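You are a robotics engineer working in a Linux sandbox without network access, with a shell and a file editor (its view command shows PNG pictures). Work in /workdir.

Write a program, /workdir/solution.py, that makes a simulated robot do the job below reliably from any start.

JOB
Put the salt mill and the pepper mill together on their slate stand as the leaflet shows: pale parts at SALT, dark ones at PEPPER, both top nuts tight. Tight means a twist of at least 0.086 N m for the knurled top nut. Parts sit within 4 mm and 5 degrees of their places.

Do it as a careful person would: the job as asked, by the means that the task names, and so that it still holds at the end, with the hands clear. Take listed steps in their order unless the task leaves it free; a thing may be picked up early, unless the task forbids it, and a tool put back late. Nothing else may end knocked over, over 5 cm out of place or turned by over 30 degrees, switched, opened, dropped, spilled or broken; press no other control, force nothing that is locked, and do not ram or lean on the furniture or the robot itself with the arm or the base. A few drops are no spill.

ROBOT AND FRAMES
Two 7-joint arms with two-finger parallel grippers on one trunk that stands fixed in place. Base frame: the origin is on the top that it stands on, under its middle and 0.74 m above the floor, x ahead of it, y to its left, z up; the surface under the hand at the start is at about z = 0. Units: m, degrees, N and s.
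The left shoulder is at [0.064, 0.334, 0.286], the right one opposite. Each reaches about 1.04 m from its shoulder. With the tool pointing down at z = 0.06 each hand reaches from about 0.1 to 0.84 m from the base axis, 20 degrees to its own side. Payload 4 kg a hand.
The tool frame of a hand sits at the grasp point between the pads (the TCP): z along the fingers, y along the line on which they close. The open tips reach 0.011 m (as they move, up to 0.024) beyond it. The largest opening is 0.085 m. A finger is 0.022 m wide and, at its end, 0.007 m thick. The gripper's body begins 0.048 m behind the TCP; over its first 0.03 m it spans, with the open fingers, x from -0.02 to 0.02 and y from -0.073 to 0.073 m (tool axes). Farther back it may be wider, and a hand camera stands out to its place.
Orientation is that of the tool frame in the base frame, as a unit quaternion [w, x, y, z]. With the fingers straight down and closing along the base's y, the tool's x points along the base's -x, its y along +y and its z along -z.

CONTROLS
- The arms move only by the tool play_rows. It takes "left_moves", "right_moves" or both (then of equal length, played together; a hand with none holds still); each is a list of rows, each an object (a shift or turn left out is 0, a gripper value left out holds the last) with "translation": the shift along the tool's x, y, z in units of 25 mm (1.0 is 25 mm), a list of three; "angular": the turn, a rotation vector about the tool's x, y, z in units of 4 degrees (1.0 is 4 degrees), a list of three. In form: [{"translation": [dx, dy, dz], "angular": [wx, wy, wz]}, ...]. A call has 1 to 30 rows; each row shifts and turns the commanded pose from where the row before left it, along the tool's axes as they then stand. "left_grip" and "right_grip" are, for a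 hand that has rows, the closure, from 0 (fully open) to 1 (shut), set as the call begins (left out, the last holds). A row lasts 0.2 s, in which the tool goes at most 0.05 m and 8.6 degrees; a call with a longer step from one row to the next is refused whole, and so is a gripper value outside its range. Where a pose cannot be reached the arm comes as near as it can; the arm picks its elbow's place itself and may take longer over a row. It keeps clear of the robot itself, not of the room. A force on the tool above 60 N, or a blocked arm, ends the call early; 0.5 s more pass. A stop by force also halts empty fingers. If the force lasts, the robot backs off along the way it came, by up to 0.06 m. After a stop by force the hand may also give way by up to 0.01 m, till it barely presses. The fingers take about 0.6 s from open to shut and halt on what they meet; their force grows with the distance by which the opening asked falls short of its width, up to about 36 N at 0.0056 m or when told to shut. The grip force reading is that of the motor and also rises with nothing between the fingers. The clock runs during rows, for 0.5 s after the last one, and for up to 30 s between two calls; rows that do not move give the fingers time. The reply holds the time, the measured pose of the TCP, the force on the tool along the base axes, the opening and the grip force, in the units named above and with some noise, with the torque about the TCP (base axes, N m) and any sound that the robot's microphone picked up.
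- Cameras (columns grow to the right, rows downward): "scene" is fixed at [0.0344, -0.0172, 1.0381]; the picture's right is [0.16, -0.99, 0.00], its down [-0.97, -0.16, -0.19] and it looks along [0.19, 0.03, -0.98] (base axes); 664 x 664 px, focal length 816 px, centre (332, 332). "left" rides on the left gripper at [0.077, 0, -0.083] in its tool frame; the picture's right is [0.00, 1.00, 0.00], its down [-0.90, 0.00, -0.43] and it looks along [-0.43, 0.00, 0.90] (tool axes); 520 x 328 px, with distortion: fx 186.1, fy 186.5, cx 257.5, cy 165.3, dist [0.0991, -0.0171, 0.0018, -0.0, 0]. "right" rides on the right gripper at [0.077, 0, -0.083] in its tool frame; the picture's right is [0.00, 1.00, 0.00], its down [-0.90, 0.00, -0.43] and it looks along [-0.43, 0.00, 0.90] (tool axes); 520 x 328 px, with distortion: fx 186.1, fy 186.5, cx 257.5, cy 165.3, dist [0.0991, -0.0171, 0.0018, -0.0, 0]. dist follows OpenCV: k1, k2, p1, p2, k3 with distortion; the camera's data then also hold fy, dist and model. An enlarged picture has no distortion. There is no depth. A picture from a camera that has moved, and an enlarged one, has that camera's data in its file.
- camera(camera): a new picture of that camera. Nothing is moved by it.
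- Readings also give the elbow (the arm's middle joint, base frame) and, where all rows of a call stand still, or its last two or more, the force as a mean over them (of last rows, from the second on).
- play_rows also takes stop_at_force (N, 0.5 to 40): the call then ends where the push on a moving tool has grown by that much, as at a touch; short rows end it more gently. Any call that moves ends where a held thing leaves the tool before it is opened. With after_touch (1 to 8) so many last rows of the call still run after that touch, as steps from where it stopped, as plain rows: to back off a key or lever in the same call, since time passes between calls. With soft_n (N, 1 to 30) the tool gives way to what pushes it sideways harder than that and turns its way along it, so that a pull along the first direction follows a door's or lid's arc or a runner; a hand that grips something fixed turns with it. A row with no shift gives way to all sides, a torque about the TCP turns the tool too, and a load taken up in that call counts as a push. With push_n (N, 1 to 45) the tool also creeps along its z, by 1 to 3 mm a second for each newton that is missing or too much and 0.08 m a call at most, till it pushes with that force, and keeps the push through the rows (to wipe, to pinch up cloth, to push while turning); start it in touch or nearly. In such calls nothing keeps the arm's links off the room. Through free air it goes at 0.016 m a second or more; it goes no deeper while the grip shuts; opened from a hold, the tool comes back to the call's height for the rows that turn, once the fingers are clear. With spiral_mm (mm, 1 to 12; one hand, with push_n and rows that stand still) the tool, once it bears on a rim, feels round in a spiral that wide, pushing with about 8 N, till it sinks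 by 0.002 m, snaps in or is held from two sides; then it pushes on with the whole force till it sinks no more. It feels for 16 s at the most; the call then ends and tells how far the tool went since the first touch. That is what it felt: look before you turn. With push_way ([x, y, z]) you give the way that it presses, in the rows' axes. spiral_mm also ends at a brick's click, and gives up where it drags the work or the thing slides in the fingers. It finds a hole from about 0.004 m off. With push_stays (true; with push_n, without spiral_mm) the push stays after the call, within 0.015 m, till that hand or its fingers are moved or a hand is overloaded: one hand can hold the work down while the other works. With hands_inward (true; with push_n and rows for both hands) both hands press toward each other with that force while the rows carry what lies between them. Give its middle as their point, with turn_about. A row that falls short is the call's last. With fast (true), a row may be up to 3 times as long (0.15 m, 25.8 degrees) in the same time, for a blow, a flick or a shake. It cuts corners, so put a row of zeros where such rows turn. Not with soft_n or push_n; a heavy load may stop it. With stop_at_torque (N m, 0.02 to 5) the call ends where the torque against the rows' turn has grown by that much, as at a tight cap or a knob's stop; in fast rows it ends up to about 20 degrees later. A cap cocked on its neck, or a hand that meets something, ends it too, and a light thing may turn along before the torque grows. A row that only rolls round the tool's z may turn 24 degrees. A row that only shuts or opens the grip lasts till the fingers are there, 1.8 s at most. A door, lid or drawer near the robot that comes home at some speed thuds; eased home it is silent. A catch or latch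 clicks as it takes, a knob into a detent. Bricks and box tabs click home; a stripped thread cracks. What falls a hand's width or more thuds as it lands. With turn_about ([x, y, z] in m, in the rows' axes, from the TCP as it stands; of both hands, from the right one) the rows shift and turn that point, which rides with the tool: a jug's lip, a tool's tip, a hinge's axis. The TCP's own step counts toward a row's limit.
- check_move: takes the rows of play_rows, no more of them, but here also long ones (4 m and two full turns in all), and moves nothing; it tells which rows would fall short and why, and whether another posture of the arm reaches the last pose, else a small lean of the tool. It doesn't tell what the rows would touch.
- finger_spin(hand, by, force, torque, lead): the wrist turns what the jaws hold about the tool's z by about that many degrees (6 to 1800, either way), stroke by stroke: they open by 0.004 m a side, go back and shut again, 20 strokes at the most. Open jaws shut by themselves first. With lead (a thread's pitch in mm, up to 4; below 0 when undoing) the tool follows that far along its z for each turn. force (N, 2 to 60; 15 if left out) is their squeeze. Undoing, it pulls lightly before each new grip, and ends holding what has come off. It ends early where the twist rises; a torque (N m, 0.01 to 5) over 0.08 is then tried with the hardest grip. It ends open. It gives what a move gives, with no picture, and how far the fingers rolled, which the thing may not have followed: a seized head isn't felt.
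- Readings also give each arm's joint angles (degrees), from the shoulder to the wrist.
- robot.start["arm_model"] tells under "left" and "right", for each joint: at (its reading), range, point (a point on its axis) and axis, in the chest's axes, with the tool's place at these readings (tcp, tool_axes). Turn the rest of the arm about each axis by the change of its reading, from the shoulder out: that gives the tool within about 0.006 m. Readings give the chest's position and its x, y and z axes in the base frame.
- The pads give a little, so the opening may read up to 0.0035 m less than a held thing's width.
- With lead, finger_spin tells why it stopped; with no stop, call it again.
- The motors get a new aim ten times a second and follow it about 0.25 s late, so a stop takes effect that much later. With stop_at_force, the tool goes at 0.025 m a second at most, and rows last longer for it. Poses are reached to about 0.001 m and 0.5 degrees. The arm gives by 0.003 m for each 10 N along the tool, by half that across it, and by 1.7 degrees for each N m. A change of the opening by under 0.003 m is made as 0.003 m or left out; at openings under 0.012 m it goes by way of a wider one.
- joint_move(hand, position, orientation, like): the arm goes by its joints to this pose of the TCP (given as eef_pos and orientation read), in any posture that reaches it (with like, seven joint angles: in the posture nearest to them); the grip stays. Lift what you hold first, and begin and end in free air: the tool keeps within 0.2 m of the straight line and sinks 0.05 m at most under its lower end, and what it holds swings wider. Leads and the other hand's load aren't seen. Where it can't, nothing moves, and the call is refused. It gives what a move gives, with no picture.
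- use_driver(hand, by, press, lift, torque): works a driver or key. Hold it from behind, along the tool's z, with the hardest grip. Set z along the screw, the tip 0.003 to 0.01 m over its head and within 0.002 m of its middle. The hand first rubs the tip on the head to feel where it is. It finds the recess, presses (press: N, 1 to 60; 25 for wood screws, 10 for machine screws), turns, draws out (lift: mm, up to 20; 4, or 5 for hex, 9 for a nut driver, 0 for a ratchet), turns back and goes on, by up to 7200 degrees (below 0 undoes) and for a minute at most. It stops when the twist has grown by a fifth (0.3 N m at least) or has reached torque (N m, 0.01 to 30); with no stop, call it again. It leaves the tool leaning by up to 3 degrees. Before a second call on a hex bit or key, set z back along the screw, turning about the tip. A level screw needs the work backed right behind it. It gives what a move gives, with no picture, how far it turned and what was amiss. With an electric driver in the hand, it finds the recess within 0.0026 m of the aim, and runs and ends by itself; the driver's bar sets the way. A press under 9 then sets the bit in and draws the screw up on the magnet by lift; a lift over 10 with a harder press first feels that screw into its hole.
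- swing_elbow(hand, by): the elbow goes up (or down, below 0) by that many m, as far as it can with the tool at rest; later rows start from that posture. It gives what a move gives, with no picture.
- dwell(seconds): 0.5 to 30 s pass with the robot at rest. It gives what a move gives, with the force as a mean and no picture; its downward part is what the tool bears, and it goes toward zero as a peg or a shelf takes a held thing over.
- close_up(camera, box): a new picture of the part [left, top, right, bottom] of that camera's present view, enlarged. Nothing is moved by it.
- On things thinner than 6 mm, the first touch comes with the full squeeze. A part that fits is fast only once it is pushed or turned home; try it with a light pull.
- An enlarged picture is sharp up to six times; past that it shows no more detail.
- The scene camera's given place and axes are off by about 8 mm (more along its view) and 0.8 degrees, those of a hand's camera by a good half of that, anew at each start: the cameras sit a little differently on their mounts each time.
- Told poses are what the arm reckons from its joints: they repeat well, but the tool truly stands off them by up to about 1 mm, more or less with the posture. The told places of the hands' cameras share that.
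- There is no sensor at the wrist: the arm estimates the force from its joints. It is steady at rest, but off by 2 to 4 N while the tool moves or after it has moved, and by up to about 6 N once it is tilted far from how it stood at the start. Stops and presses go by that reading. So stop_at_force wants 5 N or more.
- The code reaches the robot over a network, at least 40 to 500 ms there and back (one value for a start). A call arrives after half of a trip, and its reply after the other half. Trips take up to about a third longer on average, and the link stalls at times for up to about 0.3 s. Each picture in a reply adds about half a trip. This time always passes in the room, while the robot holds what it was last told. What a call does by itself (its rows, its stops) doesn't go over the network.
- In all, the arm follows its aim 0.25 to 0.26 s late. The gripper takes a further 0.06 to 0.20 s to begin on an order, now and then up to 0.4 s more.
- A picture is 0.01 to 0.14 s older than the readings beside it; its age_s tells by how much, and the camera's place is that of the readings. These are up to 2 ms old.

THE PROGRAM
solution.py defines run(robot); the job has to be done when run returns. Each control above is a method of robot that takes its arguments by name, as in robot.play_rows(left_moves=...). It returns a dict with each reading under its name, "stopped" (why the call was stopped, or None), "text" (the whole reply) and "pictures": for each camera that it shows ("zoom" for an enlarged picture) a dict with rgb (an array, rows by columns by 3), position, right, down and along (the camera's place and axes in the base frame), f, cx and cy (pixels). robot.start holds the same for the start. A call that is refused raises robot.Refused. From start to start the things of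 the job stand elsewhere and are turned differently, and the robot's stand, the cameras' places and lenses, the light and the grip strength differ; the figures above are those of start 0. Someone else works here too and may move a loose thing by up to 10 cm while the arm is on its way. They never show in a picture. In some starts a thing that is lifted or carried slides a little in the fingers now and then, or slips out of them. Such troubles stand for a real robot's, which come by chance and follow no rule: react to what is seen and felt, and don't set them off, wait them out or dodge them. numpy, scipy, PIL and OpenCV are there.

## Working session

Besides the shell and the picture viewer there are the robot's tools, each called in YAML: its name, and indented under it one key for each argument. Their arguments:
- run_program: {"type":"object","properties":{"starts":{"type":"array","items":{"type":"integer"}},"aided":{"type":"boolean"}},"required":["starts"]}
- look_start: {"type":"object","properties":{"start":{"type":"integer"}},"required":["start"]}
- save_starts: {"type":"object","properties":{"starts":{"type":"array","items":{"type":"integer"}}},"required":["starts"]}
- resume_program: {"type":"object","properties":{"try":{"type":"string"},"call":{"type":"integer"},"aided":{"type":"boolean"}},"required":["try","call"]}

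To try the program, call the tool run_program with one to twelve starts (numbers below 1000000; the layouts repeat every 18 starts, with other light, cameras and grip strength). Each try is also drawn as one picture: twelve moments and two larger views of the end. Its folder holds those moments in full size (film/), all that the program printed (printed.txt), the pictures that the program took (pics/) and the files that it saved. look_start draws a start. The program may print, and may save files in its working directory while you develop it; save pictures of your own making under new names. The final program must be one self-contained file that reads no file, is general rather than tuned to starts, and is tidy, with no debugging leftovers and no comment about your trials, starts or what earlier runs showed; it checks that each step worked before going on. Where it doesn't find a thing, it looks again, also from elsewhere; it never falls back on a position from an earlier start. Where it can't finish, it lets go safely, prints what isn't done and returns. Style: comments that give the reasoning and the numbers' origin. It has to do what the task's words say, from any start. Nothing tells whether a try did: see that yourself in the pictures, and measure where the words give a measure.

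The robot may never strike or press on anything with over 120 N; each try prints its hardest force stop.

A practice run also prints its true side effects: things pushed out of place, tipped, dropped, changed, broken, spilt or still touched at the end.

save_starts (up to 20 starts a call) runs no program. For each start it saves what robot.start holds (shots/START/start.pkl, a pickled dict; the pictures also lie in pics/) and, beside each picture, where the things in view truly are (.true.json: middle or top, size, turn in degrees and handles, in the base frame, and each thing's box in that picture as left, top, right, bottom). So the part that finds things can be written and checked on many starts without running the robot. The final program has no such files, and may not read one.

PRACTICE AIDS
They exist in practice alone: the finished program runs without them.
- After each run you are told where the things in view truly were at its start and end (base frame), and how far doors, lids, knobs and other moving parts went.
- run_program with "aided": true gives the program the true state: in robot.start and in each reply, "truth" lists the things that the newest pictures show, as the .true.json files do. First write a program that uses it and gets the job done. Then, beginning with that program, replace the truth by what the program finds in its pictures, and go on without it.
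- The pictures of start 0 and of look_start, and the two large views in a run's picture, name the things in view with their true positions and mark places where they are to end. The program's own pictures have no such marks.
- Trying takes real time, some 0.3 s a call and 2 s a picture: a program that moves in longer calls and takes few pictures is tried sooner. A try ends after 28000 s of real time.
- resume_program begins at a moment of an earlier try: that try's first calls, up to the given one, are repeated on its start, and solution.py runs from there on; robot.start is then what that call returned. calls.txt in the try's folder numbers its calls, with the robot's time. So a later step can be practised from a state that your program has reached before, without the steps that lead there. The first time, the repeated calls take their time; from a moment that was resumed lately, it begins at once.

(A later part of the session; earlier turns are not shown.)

run_program:
  starts: [123,124,125,126,127,128]

```text
start 123: the program ran to its end; ended at 1933 s after 780 calls; force stops 0; side effects: none; picture: runs/039_start123/film.png
truly, at the start (base frame, m): mill spindle middle [0.319, 0.059, 0.069], turned 165.0 degrees; salt grinding ring middle [0.146, -0.196, 0.007], turned -2.0 degrees; salt mill barrel middle [0.419, -0.227, 0.046], turned 50.0 degrees; drive plate middle [0.054, 0.085, 0.006], turned 16.0 degrees; salt mill head middle [0.32, -0.29, 0.02], turned 78.0 degrees; mill spindle middle [0.451, 0.058, 0.069], turned -13.0 degrees; pepper grinding ring middle [0.459, -0.122, 0.007], turned -34.0 degrees; pepper mill barrel middle [0.237, -0.278, 0.046], turned -166.0 degrees; drive plate middle [0.084, -0.096, 0.006], turned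 1.0 degrees; pepper mill head middle [0.192, 0.223, 0.02], turned -164.0 degrees; knurled top nut middle [0.07, -0.04, 0.009], turned 121.0 degrees; knurled top nut middle [0.456, -0.321, 0.009], turned 177.0 degrees; leaflet middle [0.619, -0.112, 0.133], turned -93.0 degrees; spindle block middle [0.373, -0.09, 0.009], turned -90.0 degrees; slate mill stand middle [0.248, -0.09, 0.018], turned -90.0 degrees
truly, at the end (base frame, m): mill spindle middle [0.256, -0.145, 0.098], turned 177.0 degrees; salt mill barrel middle [0.256, -0.036, 0.072], turned 49.0 degrees; salt mill head middle [0.257, -0.035, 0.138], turned 72.0 degrees; mill spindle middle [0.256, -0.035, 0.098], turned -4.0 degrees; pepper grinding ring middle [0.257, -0.146, 0.046], turned -45.0 degrees; pepper mill barrel middle [0.256, -0.145, 0.072], turned -79.0 degrees; pepper mill head middle [0.257, -0.145, 0.138], turned 56.0 degrees; knurled top nut middle [0.256, -0.035, 0.166], turned 81.0 degrees; knurled top nut middle [0.256, -0.145, 0.166], turned 170.0 degrees; star face plate middle [0.348, -0.548, 0.01], turned -54.0 degrees
salt mill, grinding ring: the grinding ring is not in the fingers; looking again
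pepper mill, grinding ring: stopped (right hand): the held thing left the tool; the commanded pose is now the measured one; looking again
pepper mill, top nut: stopped in row 5 (right hand): the held thing left the tool; the commanded pose is now the measured one; looking again
Both mills are put together, with their top nuts tight.

start 124: the program ran to its end; ended at 1615 s after 654 calls; force stops 0; side effects: none; picture: runs/039_start124/film.png
truly, at the start (base frame, m): mill spindle middle [0.213, 0.249, 0.069], turned 86.0 degrees; salt grinding ring middle [0.14, 0.083, 0.007], turned 73.0 degrees; salt mill barrel middle [0.383, 0.355, 0.046], turned 164.0 degrees; drive plate middle [0.067, 0.073, 0.006], turned 62.0 degrees; salt mill head middle [0.259, -0.074, 0.02], turned -164.0 degrees; mill spindle middle [0.364, 0.0, 0.069], turned 13.0 degrees; pepper grinding ring middle [-0.001, 0.237, 0.007], turned 114.0 degrees; pepper mill barrel middle [0.356, -0.083, 0.046], turned 77.0 degrees; drive plate middle [0.138, -0.041, 0.006], turned 150.0 degrees; pepper mill head middle [0.211, 0.366, 0.02], turned -89.0 degrees; knurled top nut middle [0.3, 0.344, 0.009], turned 117.0 degrees; knurled top nut middle [0.417, -0.146, 0.009], turned -84.0 degrees; leaflet middle [0.575, 0.093, 0.133], turned -91.0 degrees; spindle block middle [0.373, 0.11, 0.009], turned -90.0 degrees; slate mill stand middle [0.248, 0.11, 0.018], turned -90.0 degrees
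truly, at the end (base frame, m): salt mill barrel middle [0.256, 0.164, 0.072], turned 176.0 degrees; salt mill head middle [0.256, 0.165, 0.138], turned -167.0 degrees; pepper mill barrel middle [0.256, 0.055, 0.072], turned 64.0 degrees; pepper mill head middle [0.256, 0.056, 0.138], turned -167.0 degrees; knurled top nut middle [0.256, 0.165, 0.166], turned 76.0 degrees; knurled top nut middle [0.256, 0.055, 0.166], turned -127.0 degrees; star face plate middle [0.348, -0.348, 0.01], turned -54.0 degrees; leaflet middle [0.627, -0.58, 0.133], turned -90.0 degrees; leaflet middle [0.575, 0.093, 0.133], turned -91.0 degrees
salt mill, drive plate: stopped in row 5 (right hand): the held thing left the tool; the commanded pose is now the measured one; looking again
Both mills are put together, with their top nuts tight.

start 125: the program ran to its end; ended at 1328 s after 509 calls; force stops 0; side effects: none; picture: runs/039_start125/film.png
truly, at the start (base frame, m): mill spindle middle [0.447, -0.225, 0.069], turned 67.0 degrees; salt grinding ring middle [0.114, -0.026, 0.007], turned 29.0 degrees; salt mill barrel middle [0.224, 0.337, 0.046], turned 59.0 degrees; drive plate middle [0.215, 0.198, 0.006], turned -112.0 degrees; salt mill head middle [0.299, -0.238, 0.02], turned 79.0 degrees; mill spindle middle [0.388, -0.15, 0.069], turned 21.0 degrees; pepper grinding ring middle [0.147, 0.098, 0.007], turned 138.0 degrees; pepper mill barrel middle [0.305, -0.144, 0.046], turned -29.0 degrees; drive plate middle [0.083, -0.106, 0.006], turned 27.0 degrees; pepper mill head middle [0.401, 0.245, 0.02], turned 72.0 degrees; knurled top nut middle [0.329, 0.298, 0.009], turned -145.0 degrees; knurled top nut middle [0.15, -0.093, 0.009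], turned -170.0 degrees; spindle block middle [0.373, 0.01, 0.009], turned -90.0 degrees; slate mill stand middle [0.248, 0.01, 0.018], turned -90.0 degrees; leaflet middle [0.618, 0.054, 0.133], turned -89.0 degrees
truly, at the end (base frame, m): salt mill barrel middle [0.257, 0.066, 0.072], turned -35.0 degrees; salt mill head middle [0.257, 0.065, 0.138], turned 75.0 degrees; pepper mill barrel middle [0.257, -0.045, 0.072], turned -31.0 degrees; pepper mill head middle [0.256, -0.045, 0.138], turned 54.0 degrees; knurled top nut middle [0.256, 0.065, 0.166], turned 177.0 degrees; knurled top nut middle [0.256, -0.045, 0.166], turned 159.0 degrees; star face plate middle [0.348, -0.448, 0.01], turned -54.0 degrees
Both mills are put together, with their top nuts tight.

start 126: the program ran to its end; ended at 1616 s after 583 calls; force stops 0; side effects: none; picture: runs/039_start126/film.png
truly, at the start (base frame, m): mill spindle middle [0.464, -0.029, 0.046], turned 83.0 degrees; salt grinding ring middle [0.315, -0.239, 0.007], turned -28.0 degrees; salt mill barrel middle [0.236, 0.261, 0.046], turned -121.0 degrees; drive plate middle [0.263, 0.164, 0.006], turned 172.0 degrees; salt mill head middle [0.406, -0.207, 0.02], turned -28.0 degrees; mill spindle middle [0.051, 0.109, 0.069], turned 74.0 degrees; pepper grinding ring middle [0.097, 0.003, 0.007], turned -3.0 degrees; pepper mill barrel middle [0.202, -0.241, 0.046], turned 94.0 degrees; drive plate middle [0.324, -0.161, 0.006], turned 89.0 degrees; pepper mill head middle [0.375, 0.216, 0.02], turned -66.0 degrees; knurled top nut middle [0.277, -0.012, 0.009], turned 66.0 degrees; knurled top nut middle [0.156, -0.179, 0.009], turned 15.0 degrees; leaflet middle [0.571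, 0.04, 0.133], turned -88.0 degrees; spindle block middle [0.369, -0.008, 0.009], turned -99.0 degrees; slate mill stand middle [0.198, -0.04, 0.018], turned -90.0 degrees
truly, at the end (base frame, m): mill spindle middle [0.206, 0.015, 0.098], turned -95.0 degrees; salt mill barrel middle [0.207, 0.014, 0.072], turned -125.0 degrees; salt mill head middle [0.207, 0.015, 0.138], turned 13.0 degrees; pepper mill barrel middle [0.205, -0.096, 0.072], turned 87.0 degrees; pepper mill head middle [0.207, -0.095, 0.138], turned -77.0 degrees; knurled top nut middle [0.206, 0.015, 0.166], turned 44.0 degrees; knurled top nut middle [0.206, -0.095, 0.166], turned -13.0 degrees; star face plate middle [0.298, -0.498, 0.01], turned -54.0 degrees
Both mills are put together, with their top nuts tight.

start 127: the program ran to its end; ended at 1631 s after 641 calls; force stops 0; side effects: none; picture: runs/039_start127/film.png
truly, at the start (base frame, m): mill spindle middle [0.48, 0.162, 0.069], turned 157.0 degrees; salt grinding ring middle [0.093, -0.034, 0.007], turned 49.0 degrees; salt mill barrel middle [0.37, 0.295, 0.046], turned -96.0 degrees; drive plate middle [0.416, 0.121, 0.006], turned -145.0 degrees; salt mill head middle [0.459, -0.213, 0.02], turned 160.0 degrees; mill spindle middle [0.203, 0.267, 0.069], turned 178.0 degrees; pepper grinding ring middle [0.107, 0.044, 0.007], turned 44.0 degrees; pepper mill barrel middle [0.271, -0.206, 0.046], turned 155.0 degrees; drive plate middle [0.094, -0.17, 0.006], turned -79.0 degrees; pepper mill head middle [0.311, 0.192, 0.02], turned 79.0 degrees; knurled top nut middle [0.119, 0.119, 0.009], turned -137.0 degrees; knurled top nut middle [0.384, -0.084, 0.009], turned 176.0 degrees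; leaflet middle [0.626, -0.041, 0.133], turned -90.0 degrees; spindle block middle [0.373, 0.01, 0.009], turned -90.0 degrees; slate mill stand middle [0.248, 0.01, 0.018], turned -90.0 degrees
truly, at the end (base frame, m): mill spindle middle [0.256, -0.045, 0.098], turned 177.0 degrees; salt mill barrel middle [0.256, 0.066, 0.072], turned -102.0 degrees; drive plate middle [0.256, 0.065, 0.12], turned -154.0 degrees; salt mill head middle [0.256, 0.065, 0.138], turned -177.0 degrees; pepper mill barrel middle [0.256, -0.046, 0.072], turned 151.0 degrees; pepper mill head middle [0.257, -0.045, 0.138], turned 75.0 degrees; knurled top nut middle [0.256, 0.065, 0.166], turned -167.0 degrees; knurled top nut middle [0.256, -0.045, 0.166], turned 154.0 degrees; star face plate middle [0.348, -0.447, 0.01], turned -54.0 degrees
pepper mill, drive plate: stopped in row 10 (right hand): the held thing left the tool; the commanded pose is now the measured one; looking again
Both mills are put together, with their top nuts tight.

start 128: the program ran to its end; ended at 1579 s after 579 calls; force stops 0; side effects: none; picture: runs/039_start128/film.png
truly, at the start (base frame, m): mill spindle middle [0.329, -0.228, 0.069], turned 8.0 degrees; salt grinding ring middle [0.045, -0.212, 0.007], turned 99.0 degrees; salt mill barrel middle [0.252, 0.095, 0.046], turned 106.0 degrees; drive plate middle [0.154, 0.001, 0.006], turned 54.0 degrees; salt mill head middle [0.244, -0.334, 0.02], turned 71.0 degrees; mill spindle middle [0.449, -0.111, 0.069], turned 166.0 degrees; pepper grinding ring middle [0.194, 0.221, 0.007], turned -117.0 degrees; pepper mill barrel middle [0.443, -0.246, 0.046], turned -15.0 degrees; drive plate middle [0.146, -0.163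, 0.006], turned -119.0 degrees; pepper mill head middle [0.383, 0.201, 0.02], turned 64.0 degrees; knurled top nut middle [0.393, 0.113, 0.009], turned 54.0 degrees; knurled top nut middle [0.221, -0.238, 0.009], turned 68.0 degrees; leaflet middle [0.608, -0.099, 0.133], turned -86.0 degrees; spindle block middle [0.373, -0.09, 0.009], turned -90.0 degrees; slate mill stand middle [0.248, -0.09, 0.018], turned -90.0 degrees
truly, at the end (base frame, m): mill spindle middle [0.256, -0.145, 0.098], turned -5.0 degrees; salt mill barrel middle [0.256, -0.036, 0.072], turned 105.0 degrees; salt mill head middle [0.256, -0.036, 0.138], turned 157.0 degrees; mill spindle middle [0.256, -0.035, 0.098], turned 177.0 degrees; pepper grinding ring middle [0.256, -0.145, 0.046], turned 112.0 degrees; pepper mill barrel middle [0.256, -0.144, 0.072], turned 9.0 degrees; pepper mill head middle [0.256, -0.145, 0.138], turned 12.0 degrees; knurled top nut middle [0.256, -0.035, 0.166], turned 18.0 degrees; knurled top nut middle [0.256, -0.145, 0.166], turned 41.0 degrees; star face plate middle [0.348, -0.548, 0.01], turned -54.0 degrees
pepper mill, head: stopped in row 5 (left hand): the held thing left the tool; the commanded pose is now the measured one; looking again
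Both mills are put together, with their top nuts tight.
```

```bash
cd /workdir/dev; ls; ls src; wc -l src/*.py; grep -n "def force" -A14 src/40_body.py; grep -n "\.force(" src/*.py; grep -n "stop = " src/90_job.py; cat build.py
```

```text
__pycache__
aid.py
b1.py
b2.py
b3.py
base.py
bench.pkl
bench_s.pkl
build.py
c1.py
c2.py
cal.pkl
d0.py
d1.py
d2.py
d3.py
d4.py
d5.py
d6.py
d7.py
e1.py
e2.py
e3.py
e4.py
e5.py
e6.py
e7.py
ed.py
f1.py
f2.py
f3.py
fake.py
g1.py
g2.py
g3.py
h1.py
h2.py
h3.py
h4.py
k.py
m.py
mont.py
o1.py
o2.py
ov.py
p1.py
pm.py
pr.sh
q.py
r.cfg
r.py
sh.py
sol.py
src
t1.py
t10.py
t2.py
t3.py
t4.py
t5.py
t6.py
t7.py
t8.py
t9.py
w.py
10_geom.py
20_arm.py
30_space.py
40_body.py
50_shapes.py
60_vision.py
65_scan.py
70_mover.py
80_survey.py
85_grasp.py
90_job.py
   146 src/10_geom.py
    96 src/20_arm.py
   173 src/30_space.py
    86 src/40_body.py
   158 src/50_shapes.py
   297 src/60_vision.py
   115 src/65_scan.py
   211 src/70_mover.py
   314 src/80_survey.py
   336 src/85_grasp.py
   282 src/90_job.py
  2214 total
22:    def force(self, hand):
23-        return np.array(self.now[hand + "_contact_force"])
24-
25-    def call(self, hand, control, aim=None, /, **arguments):
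26-        """One moving call; returns why it stopped early, or None."""
27-        try:
28-            self.now = getattr(self.robot, control)(**arguments)
29-        except self.robot.Refused as why:
30-            raise Trouble(f"{control} was refused: {why}")
31-        stop, reached = self.now["stopped"], self.pose(hand)
32-        # Rows that fall short are not reported, yet later ones go on from where the arm is. Under the forces used
33-        # here it gives way by 5 mm at the most.
34-        if aim and not stop and (length(reached.origin - aim.origin) > 0.007
35-                                 or length(turn_between(reached.frame, aim.frame)) > np.radians(4)):
36-            stop = "the arm fell short"
src/85_grasp.py:209:        note("  drawn", hand, way, tool.frame[:, 2], (start.origin - tool.origin) * 1e3, self.force(hand), self.now["stopped"])
src/90_job.py:113:            note("  down", offset[:2] * 1e3, left * 1e3, self.force(hand), bool(stop))
110:            stop = self.glide(hand, way[1:], stop_at_force=7)
154:                stop = self.call(hand, "finger_spin", hand=hand, by=900, force=15, torque=TORQUE, lead=PITCH)
"build.py: final file; build.py - : only sol.py; build.py a.py b.py: dev build with note() calls"
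import sys,glob,ast
src=''.join(open(f).read() for f in sorted(glob.glob('/workdir/dev/src/*.py')))
NOTE='''
def note(*a):
    if a[0] is None: return
    print(*[np.round(np.asarray(x,float),2).tolist() if isinstance(x,(np.ndarray,np.floating,float)) else x for x in a],file=LOG[0],flush=True)
LOG=[None]
'''
open('/workdir/dev/sol.py','w').write(src+NOTE)
if len(sys.argv)<2:
    L=src.split('\n')
    for n in ast.walk(ast.parse(src)):
        if isinstance(n,ast.Expr) and isinstance(n.value,ast.Call) and getattr(n.value.func,'id','')=='note':
            for i in range(n.lineno-1,n.end_lineno): L[i]=None
    src='\n'.join(l for l in L if l is not None); compile(src,'s','exec')
else: src+=NOTE+'\n'+''.join(open('/workdir/dev/'+f).read()+'\n' for f in sys.argv[1:] if f!='-')
if sys.argv[1:2]!=['-']: open('/workdir/solution.py','w').write(src.rstrip()+'\n')
```

```bash
cd /workdir/dev; cat src/90_job.py; cat src/40_body.py; sed -n 195,215p src/85_grasp.py
```

```text
# ---------------------------------------------------------------- the job

PITCH = 1.0                 # mm a turn
TORQUE = 0.2                # well over the 0.086 N m asked for, since the twist is only read to about 0.1 N m


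class Assembler(Handler):
    """Puts the parts on the stand, one after the other."""

    def square_foot(self, grasp):
        """Learns how the spindle's square foot is turned in the hand; the other hand looks at it from the side."""
        viewer, part, scores = OTHER[grasp.hand], grasp.part, []
        # In front of the trunk and above the other spindle, neither arm has to reach across the other.
        shown = Pose([0.31, 0.06 * np.sign(self.arms[grasp.hand].shoulder[1]), TIP + 0.02])
        self.bring(grasp, holding([shown.spun(spin) for spin in SPINS], grasp.hold))
        yaws, leans, distances = combinations(np.arange(0, 360, 10.0), [70, 60, 50], [0.17, 0.21])
        costs = 4 * (70 - leans) + 800 * distances
        with contextlib.suppress(NoWay):
            for attempt in range(5):
                yaw = yaws[self.face(viewer, part.pose.at(0.008), distances, yaws, leans, costs).index]
                costs = costs + 8 * np.maximum(0, 25 - np.abs(wrap(yaws - yaw, 90)))
                view = self.look(viewer, part.pose.at(0.015), 0.025)
                pose, match, _ = fit([view], SPINDLE, part.pose, anywhere(0.006))
                if attempt == 0 and match < MATCH + 0.1:        # not plainly where it should hang
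                    self.check_hold(grasp)
                    continue
                scores.append(foot_scores(view, pose))
                note("  foot", yaw, (pose.origin - part.pose.origin) * 1e3, scores[-1].argmax(), scores[-1].max())
                # A clear view scores 0.5 to 0.75, so it takes two that agree to reach 1.
                if np.sum(scores, 0).max() > 1:
                    break
        if not scores:
            raise Trouble("the spindle's foot could not be seen")
        grasp.hold = grasp.hold.spun(np.argmax(np.sum(scores, 0)))

    def check_hold(self, grasp):
        """Looks how the part lies in the fingers now, since it may have slid on the way."""
        shape, tool = grasp.part.shape, self.pose(grasp.hand)
        pose, across = tool.carrying(grasp.hold), tool.frame[:, 1]
        views = self.shots(grasp.hand, shape, pose)
        pivot, ahead = pose.local(tool.origin)[2], np.cross(across, pose.axis)
        firm = fit(views, shape, pose, shifts(0.003 * ahead, 0.001 * across) + twists(3 * across, ahead), pivot)
        loose = shifts(0.008 * ahead, 0.001 * across, 0.01 * pose.axis) + twists(15 * across, 2 * ahead)
        # The spindle's smooth shaft can run through the pads for up to 4 cm before they lose it.
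        slid = max((fit(views, shape, pose.moved(-run * pose.axis), loose, pivot + run, 8000)
                    for run in ((0, 0.025) if shape is SPINDLE else (0,))), key=lambda result: result[1])
        # One view can hardly tell a slide along the axis from one toward the camera, so it takes clear signs of one.
        seen, match, _ = slid if slid[1] > firm[1] + 0.15 or firm[1] < MATCH else firm
        note("  held", *[x for p, m, _ in (firm, slid) for x in (tool.frame.T @ (p.origin - pose.origin) * 1e3,
             np.degrees(turn_between(pose.frame, p.frame)) @ tool.frame[:, :2], m)])
        if match < MATCH - 0.05:
            raise Trouble(f"the {shape.name} lies askew in the fingers")
        grasp.hold, grasp.part.pose = tool.seeing(seen), seen

    def sight(self, grasp, mill):
        """Where the part must enter and where it is to sit, seen from the same place as the part itself."""
        hand, shape = grasp.hand, grasp.part.shape
        seat = self.seat(hand, shape, mill)
        if shape is SPINDLE:
            views = [self.look(hand, seat.origin, 0.045).behind(grasp.part.solids())]
            stand, match, _ = fit(views, STAND, self.stands[hand], on_table(0.003))
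            note("  socket", (stand.origin - self.stands[hand].origin) * 1e3, match)
            if match < MATCH - 0.1:
                raise Trouble("the socket is not where it was")
            seat = seat.moved(stand.origin - self.stands[hand].origin)
        if shape in (SPINDLE, RING, BARREL):
            return seat.origin, seat
        # The spindle has some play in its socket, which leaves its tip up to 2 mm off the middle.
        spindle = self.seat(hand, SPINDLE, mill)
        stack = {part.shape: part for part in self.parts() if part.mill == mill}
        # The hand draws back 2 cm, so that the part does not hide the tip from the camera.
        camera = self.aim[hand].carrying(self.mounts[hand]).origin
        back = self.aim[hand].moved(0.02 * unit((seat.origin - camera) * [1, 1, 0]))
        if self.spaces(grasp)[0].hand_room(*stacked([back]))[0] > 0.008:
            self.insist(self.line(hand, back, 0.01, rest=1))
            grasp.part.pose = self.pose(hand).carrying(grasp.hold)
        views = self.screened([self.look(hand, spindle.at(SPINDLE.height - 0.008), 0.016)], stack[SPINDLE])
        seen, match, _ = fit(views, SPINDLE, spindle, tipped(spindle, 1.2))
        lean = (seen.at(SPINDLE.height) - spindle.at(SPINDLE.height)) * (match > MATCH)
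        barrel = self.stand.pose.local(stack[BARREL].pose.at(BARREL.height)) - self.sockets[mill]
        note("  tip", lean * 1e3, match, barrel * 1e3)
        # The plate is centred by the barrel's bore, head and nut by the shaft.
        entry = seat.origin + lean
        return entry, Pose(seat.place(barrel * [1, 1, 0]) if shape is PLATE else entry, seat.frame)

    def lower(self, grasp, entry, seat, reach):
        """Lowers the part until it bears; returns whether it is on its seat, or so near that it will drop onto it.

        Where it meets a rim, it is offered again `reach` to six sides, first along the line of sight.
        """
        hand, shape = grasp.hand, grasp.part.shape
        sides = azimuth(self.pose(hand).frame[:, 1]) + np.array([90, 270, 150, 330, 210, 30])

        def tools(heights, offset=0.0):
            # Once it is on the shaft, the part goes over from the tip's place to the middle of its seat.
            shares = np.interp(seat.origin[2] + np.array(heights), [TIP - 0.04, TIP - 0.012], [0, 1])
            return holding([seat.moved(share * (entry - seat.origin) * [1, 1, 0] + offset + height * UP)
                            for share, height in zip(shares, heights)], grasp.hold)

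        height = (SOCKET_RIM if shape is SPINDLE else TIP) + 0.006 - seat.origin[2]
        for tool in tools([ABOVE[shape] - seat.origin[2], height]):
            self.insist(self.line(hand, tool, 0.01, stop_at_force=15))
        for offset in (np.zeros(3), *reach * heading(sides)):
            # The arm stops 0.25 s late, so it creeps where the part enters and where it lands.
            heights = [height]
            while heights[-1] > -0.002:
                heights.append(heights[-1] - (0.003 if 0.012 < heights[-1] < height - 0.018 else 0.0013))
            way = tools(heights, offset)
            self.glide(hand, way[:1], rest=1)
            stop = self.glide(hand, way[1:], stop_at_force=7)
            self.check_grip(grasp)
            left = self.pose(hand).carrying(grasp.hold).origin[2] - seat.origin[2]
            note("  down", offset[:2] * 1e3, left * 1e3, self.force(hand), bool(stop))
            if left < 0.002:
                return True
            height = left + 0.003
            self.glide(hand, tools([height], offset))
        # Still a little high at every offset: it has slid in the fingers, or these are what bears.
        return left < 0.0045 and shape is not NUT and not self.glide(hand, tools([left]), rest=1)

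    def put_on(self, grasp, mill):
        shape = grasp.part.shape
        for reach in (0.0012, 0.0022, 0.003):       # the holes forgive a millimetre or more
            spins = SPINS
            if shape is SPINDLE:
                self.square_foot(grasp)
                spins = SPINS[::6]
            spin = spins[self.bring(grasp, *self.over_seat(grasp, mill, spins))]
            self.check_hold(grasp)
            entry, seat = self.sight(grasp, mill)
            if self.lower(grasp, entry, seat.spun(spin).raised(THREAD * (shape is NUT)), reach):
                return
            self.rise(grasp.hand)
        raise Trouble(f"the {shape.name} does not go onto its seat")

    def tighten(self, grasp):
        """Runs the nut down its thread. Returns whether the twist rose, and at once rose again on a further turn."""
        hand, tool = grasp.hand, self.pose(grasp.hand)
        nut = tool.carrying(grasp.hold)
        centre = nut.at(nut.local(tool.origin)[2])
        # The fingertips stay 2.5 mm above the head.
        lowest = NUT.seat + 0.0025 + fingertip(grasp.width)
        grasp.opening, felt = grasp.width + 0.016, False

        def square_up():
            now = self.pose(hand)
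            self.line(hand, Pose([*centre[:2], max(now.origin[2], lowest)], tool_frame(azimuth(now.frame[:, 0]))))

        with contextlib.suppress(Trouble):
            if angle_between(tool.axis, -UP) > 3:       # a leaning tool would climb off the nut in the strokes
                self.grip(hand, grasp.width + 0.008)
                square_up()
            for _ in range(7):
                stop = self.call(hand, "finger_spin", hand=hand, by=900, force=15, torque=TORQUE, lead=PITCH)
                note("  spin", stop, self.now.get("fingers rolled"), (self.pose(hand).origin - centre) * 1e3, (self.pose(hand).origin[2] - lowest) * 1e3)
                if stop and "twist" not in stop:
                    break
                if stop and felt and abs(self.now["fingers rolled"]) < 120:
                    return True
                felt = bool(stop)
                square_up()                             # the tool wanders by a millimetre or two in the strokes
        return False

    def install(self, grasp, mill):
        """Takes the part to its seat. Returns False for a nut that has not come tight."""
        part = grasp.part
        if self.threaded(part):
            self.close_on(grasp)
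        else:
            self.pick(grasp)
            self.put_on(grasp, mill)
        tight = part.shape is not NUT or self.tighten(grasp)
        self.release(grasp)
        if part.shape is NUT:
            part.pose = self.seat(None, NUT, mill)
        return tight

    def accept(self, part, mill):
        """Counts the part as seated in the mill if it is seen to be; returns whether it is."""
        off = part.pose.origin - self.seat(part.seen_by, part.shape, mill).origin
        note("  home?", off * 1e3, angle_between(part.pose.axis, UP))
        # Somewhat inside the 4 mm and 5 degrees asked for, as they are only measured to about 1 mm and 1 degree.
        if length(off) < 0.0033 and angle_between(part.pose.axis, UP) < 4.2:
            part.mill, part.pose = mill, self.seat(None, part.shape, mill).moved(off * [1, 1, 0])
        return part.mill is not None

    def choose(self, shape, mill, attempt):
        """The loose part that is to go into this mill."""
        parts = self.loose(shape)
        if shape in SHADED:
            # Pale parts are at least 1.6 times as bright as the table, dark ones darker than it.
            parts.sort(key=lambda part: part.shade, reverse=mill == "salt")
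            if len(self.parts(shape)) < 2:
                parts = [part for part in parts if (part.shade > 0.15) == (mill == "salt")]
            parts = parts[:1]
        if not parts:
            raise Trouble(f"no {shape.name} was found")
        # One that is already on this mill's shaft comes first, then a fallen one, which the growing mills could hem in,
        # then the one on this mill's side.
        side = self.stand.pose.frame @ self.sockets[mill]
        parts.sort(key=lambda part: (self.shaft_of(part) != mill, part.pose.axis[2] > 0.8, -part.middle() @ side))
        return parts[0 if self.shaft_of(parts[0]) == mill else attempt // 2 % len(parts)]

    def fit_part(self, shape, mill):
        """Goes on until a part of that shape is seen to sit in the mill, looking round again after any trouble."""
        tight, troubles, blocked, used = shape is not NUT, 0, [], []
        for _ in range(30):
            grasp = None
            try:
                part = self.choose(shape, mill, troubles)
                if self.threaded(part):     # it is upright, though its round outline may suggest otherwise
                    part.pose = Pose(part.middle() - NUT.height / 2 * UP)
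                if tight and self.shaft_of(part) == mill and self.accept(part, mill):
                    note("DONE", shape.name, mill, self.now["clock"])
                    return
                grasp = self.plan(part, mill, blocked, used)
                if grasp is None:
                    self.draw_out(part)
                elif grasp.rest is None:
                    tight = self.install(grasp, mill)
                else:
                    self.pick(grasp)
                    self.set_down(grasp)
                    used.append(grasp)
                blocked = []
                self.things.remove(part)
                if not self.inspect(shape, part.pose):
                    raise Trouble(f"the {shape.name} is not where it was put")
            except Trouble as why:
                print(f"{mill} mill, {shape.name}: {why}; looking again")
                note("TROUBLE", self.now["clock"], why)
                troubles += 1
                if not isinstance(why, NoWay):
                    blocked, used = [], []
                elif grasp:
                    blocked.append(grasp)
                if troubles == 12:
                    break
                self.look_round()
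        raise Trouble(f"the {shape.name} could not be fitted")

    def look_round(self):
        for tries_left in (2, 1, 0):
            try:
                self.let_go()
                return self.survey()
            except Trouble:
                note("survey failed", __import__("sys").exc_info()[1])
                if not tries_left:
                    raise

    def assemble(self):
        for hand in HANDS:
            self.line(hand, self.aim[hand].raised(max(0, 0.37 - self.aim[hand].origin[2])), 0.03)
        self.fence()
        self.look_round()
        for shape in PARTS:
            for mill in MILLS:
                self.fit_part(shape, mill)

    def undone(self):
        return [f"{shape.name} of the {mill} mill" for shape in PARTS for mill in MILLS
                if all(part.mill != mill for part in self.parts(shape))]

    def finish(self):
        for step in (self.let_go, lambda: self.park("left"), lambda: self.park("right")):
            with contextlib.suppress(Trouble):
                step()


def run(robot):
    job = Assembler(robot)
    try:
        job.assemble()
    except Trouble as why:
        print(f"Stopped: {why}.")
    job.finish()
    undone = job.undone()
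    if undone:
        print("Not done: " + ", ".join(undone) + ".")
    else:
        print("Both mills are put together, with their top nuts tight.")
# ---------------------------------------------------------------- the robot's controls

class Body:
    """The robot's calls in terms of poses in the base frame."""

    def __init__(self, robot):
        self.robot, self.now = robot, robot.start
        self.arms = {hand: Arm(robot.start, hand) for hand in HANDS}
        # Rows go on from the commanded pose, which the robot does not tell, so it is kept here.
        self.aim = {hand: self.pose(hand) for hand in HANDS}

    def pose(self, hand):
        w, x, y, z = self.now[hand + "_orientation"]
        return Pose(self.now[hand + "_eef_pos"], Rotation.from_quat([x, y, z, w]).as_matrix())

    def joints(self, hand):
        return np.array(self.now[hand + "_joint angles"])

    def opening(self, hand):
        return self.now[hand + "_opening"]

    def force(self, hand):
        return np.array(self.now[hand + "_contact_force"])

    def call(self, hand, control, aim=None, /, **arguments):
        """One moving call; returns why it stopped early, or None."""
        try:
            self.now = getattr(self.robot, control)(**arguments)
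        except self.robot.Refused as why:
            raise Trouble(f"{control} was refused: {why}")
        stop, reached = self.now["stopped"], self.pose(hand)
        # Rows that fall short are not reported, yet later ones go on from where the arm is. Under the forces used
        # here it gives way by 5 mm at the most.
        if aim and not stop and (length(reached.origin - aim.origin) > 0.007
                                 or length(turn_between(reached.frame, aim.frame)) > np.radians(4)):
            stop = "the arm fell short"
        self.aim[hand] = aim if aim and not stop else reached
        return stop

    @staticmethod
    def insist(stop):
        """For moves through free air, which nothing should have stopped."""
        if stop:
            raise Trouble(stop)

    def play(self, hand, rows, aim=None, closure=None, **options):
        if closure is not None:
            options[hand + "_grip"] = float(np.clip(closure, 0, 1))
        return self.call(hand, "play_rows", aim, **{hand + "_moves": rows}, **options)

    def glide(self, hand, poses, rest=0, **options):
        """One row to each of the poses, then `rest` rows that stand still."""
        poses, rows = [self.aim[hand]] + list(poses), []
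        for before, after in zip(poses, poses[1:]):
            step = before.seeing(after)
            rows.append({"translation": (step.origin / 0.025).tolist(),
                         "angular": (Rotation.from_matrix(step.frame).as_rotvec(degrees=True) / 4).tolist()})
        rows += [{}] * rest
        for first in range(0, len(rows), 30):
            stop = self.play(hand, rows[first:first + 30], poses[min(first + 30, len(poses) - 1)], **options)
            if stop:
                return stop
        return None

    def line(self, hand, goal, step=0.02, **options):
        return self.glide(hand, steps(self.aim[hand], goal, step), **options)

    def hop(self, hand, q, goal):
        x, y, z, w = Rotation.from_matrix(goal.frame).as_quat().tolist()
        return self.call(hand, "joint_move", goal, hand=hand, position=goal.origin.tolist(), orientation=[w, x, y, z],
                         like=q.tolist())

    def grip(self, hand, opening):
        return self.play(hand, [{}], self.aim[hand], closure=1 - opening / FULL_OPENING)

    def solids(self, hand):
        """Where that arm and its hand are now."""
        tool, opening = self.pose(hand), self.opening(hand)
        centres, radii = link_balls(self.arms[hand].forward(self.joints(hand))[2])
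        pads = [Solid(tool.place([0, side * (opening / 2 + 0.0035), fingertip(opening) - 0.019]),
                      (0.011, 0.0035, 0.019), tool.frame) for side in (1, -1)]
        links = [Solid(centre, skin=radius) for centre, radius in zip(centres[0], radii)]
        gripper = [Solid(tool.place(ball[:3]), skin=ball[3]) for ball in hand_balls(opening) if ball[3] > 0.01]
        return column(self.arms[hand]) + pads + links + gripper


            if options:
                self.spread(hand, 0.0)
                index = np.flatnonzero(fine)[self.travel(options, space).index]
                self.stroke(hand, Pose(tcps[index], frames[index]), ways[index])
                part.pose = part.pose.moved(moves[index])
                return
        raise NoWay(f"the {shape.name} cannot be reached")

    def stroke(self, hand, tool, way):
        """Feels for the touch that is due at the pose `tool`, and goes along `way` a millimetre deeper: about 10 N."""
        if not self.line(hand, tool.raised(0.008), 0.008, stop_at_force=8):
            self.line(hand, tool.raised(-0.008), 0.0015, stop_at_force=6)
        start = self.pose(hand).raised(-0.001)
        self.glide(hand, polyline([self.aim[hand], start, start.moved(STROKE * way)], 0.003), stop_at_force=25)
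        note("  drawn", hand, way, tool.frame[:, 2], (start.origin - tool.origin) * 1e3, self.force(hand), self.now["stopped"])
        self.line(hand, self.aim[hand].raised(HOVER), 0.008)

    def shots(self, hand, shape, pose):
        """Views of a part from where the hand is. The long spindle gets a second one of its foot."""
        views = [self.look(hand, pose.at(shape.height / 2), shape.extent + 0.014)]
        return views + ([self.look(hand, pose.at(0.02), 0.03)] if shape is SPINDLE else [])
```

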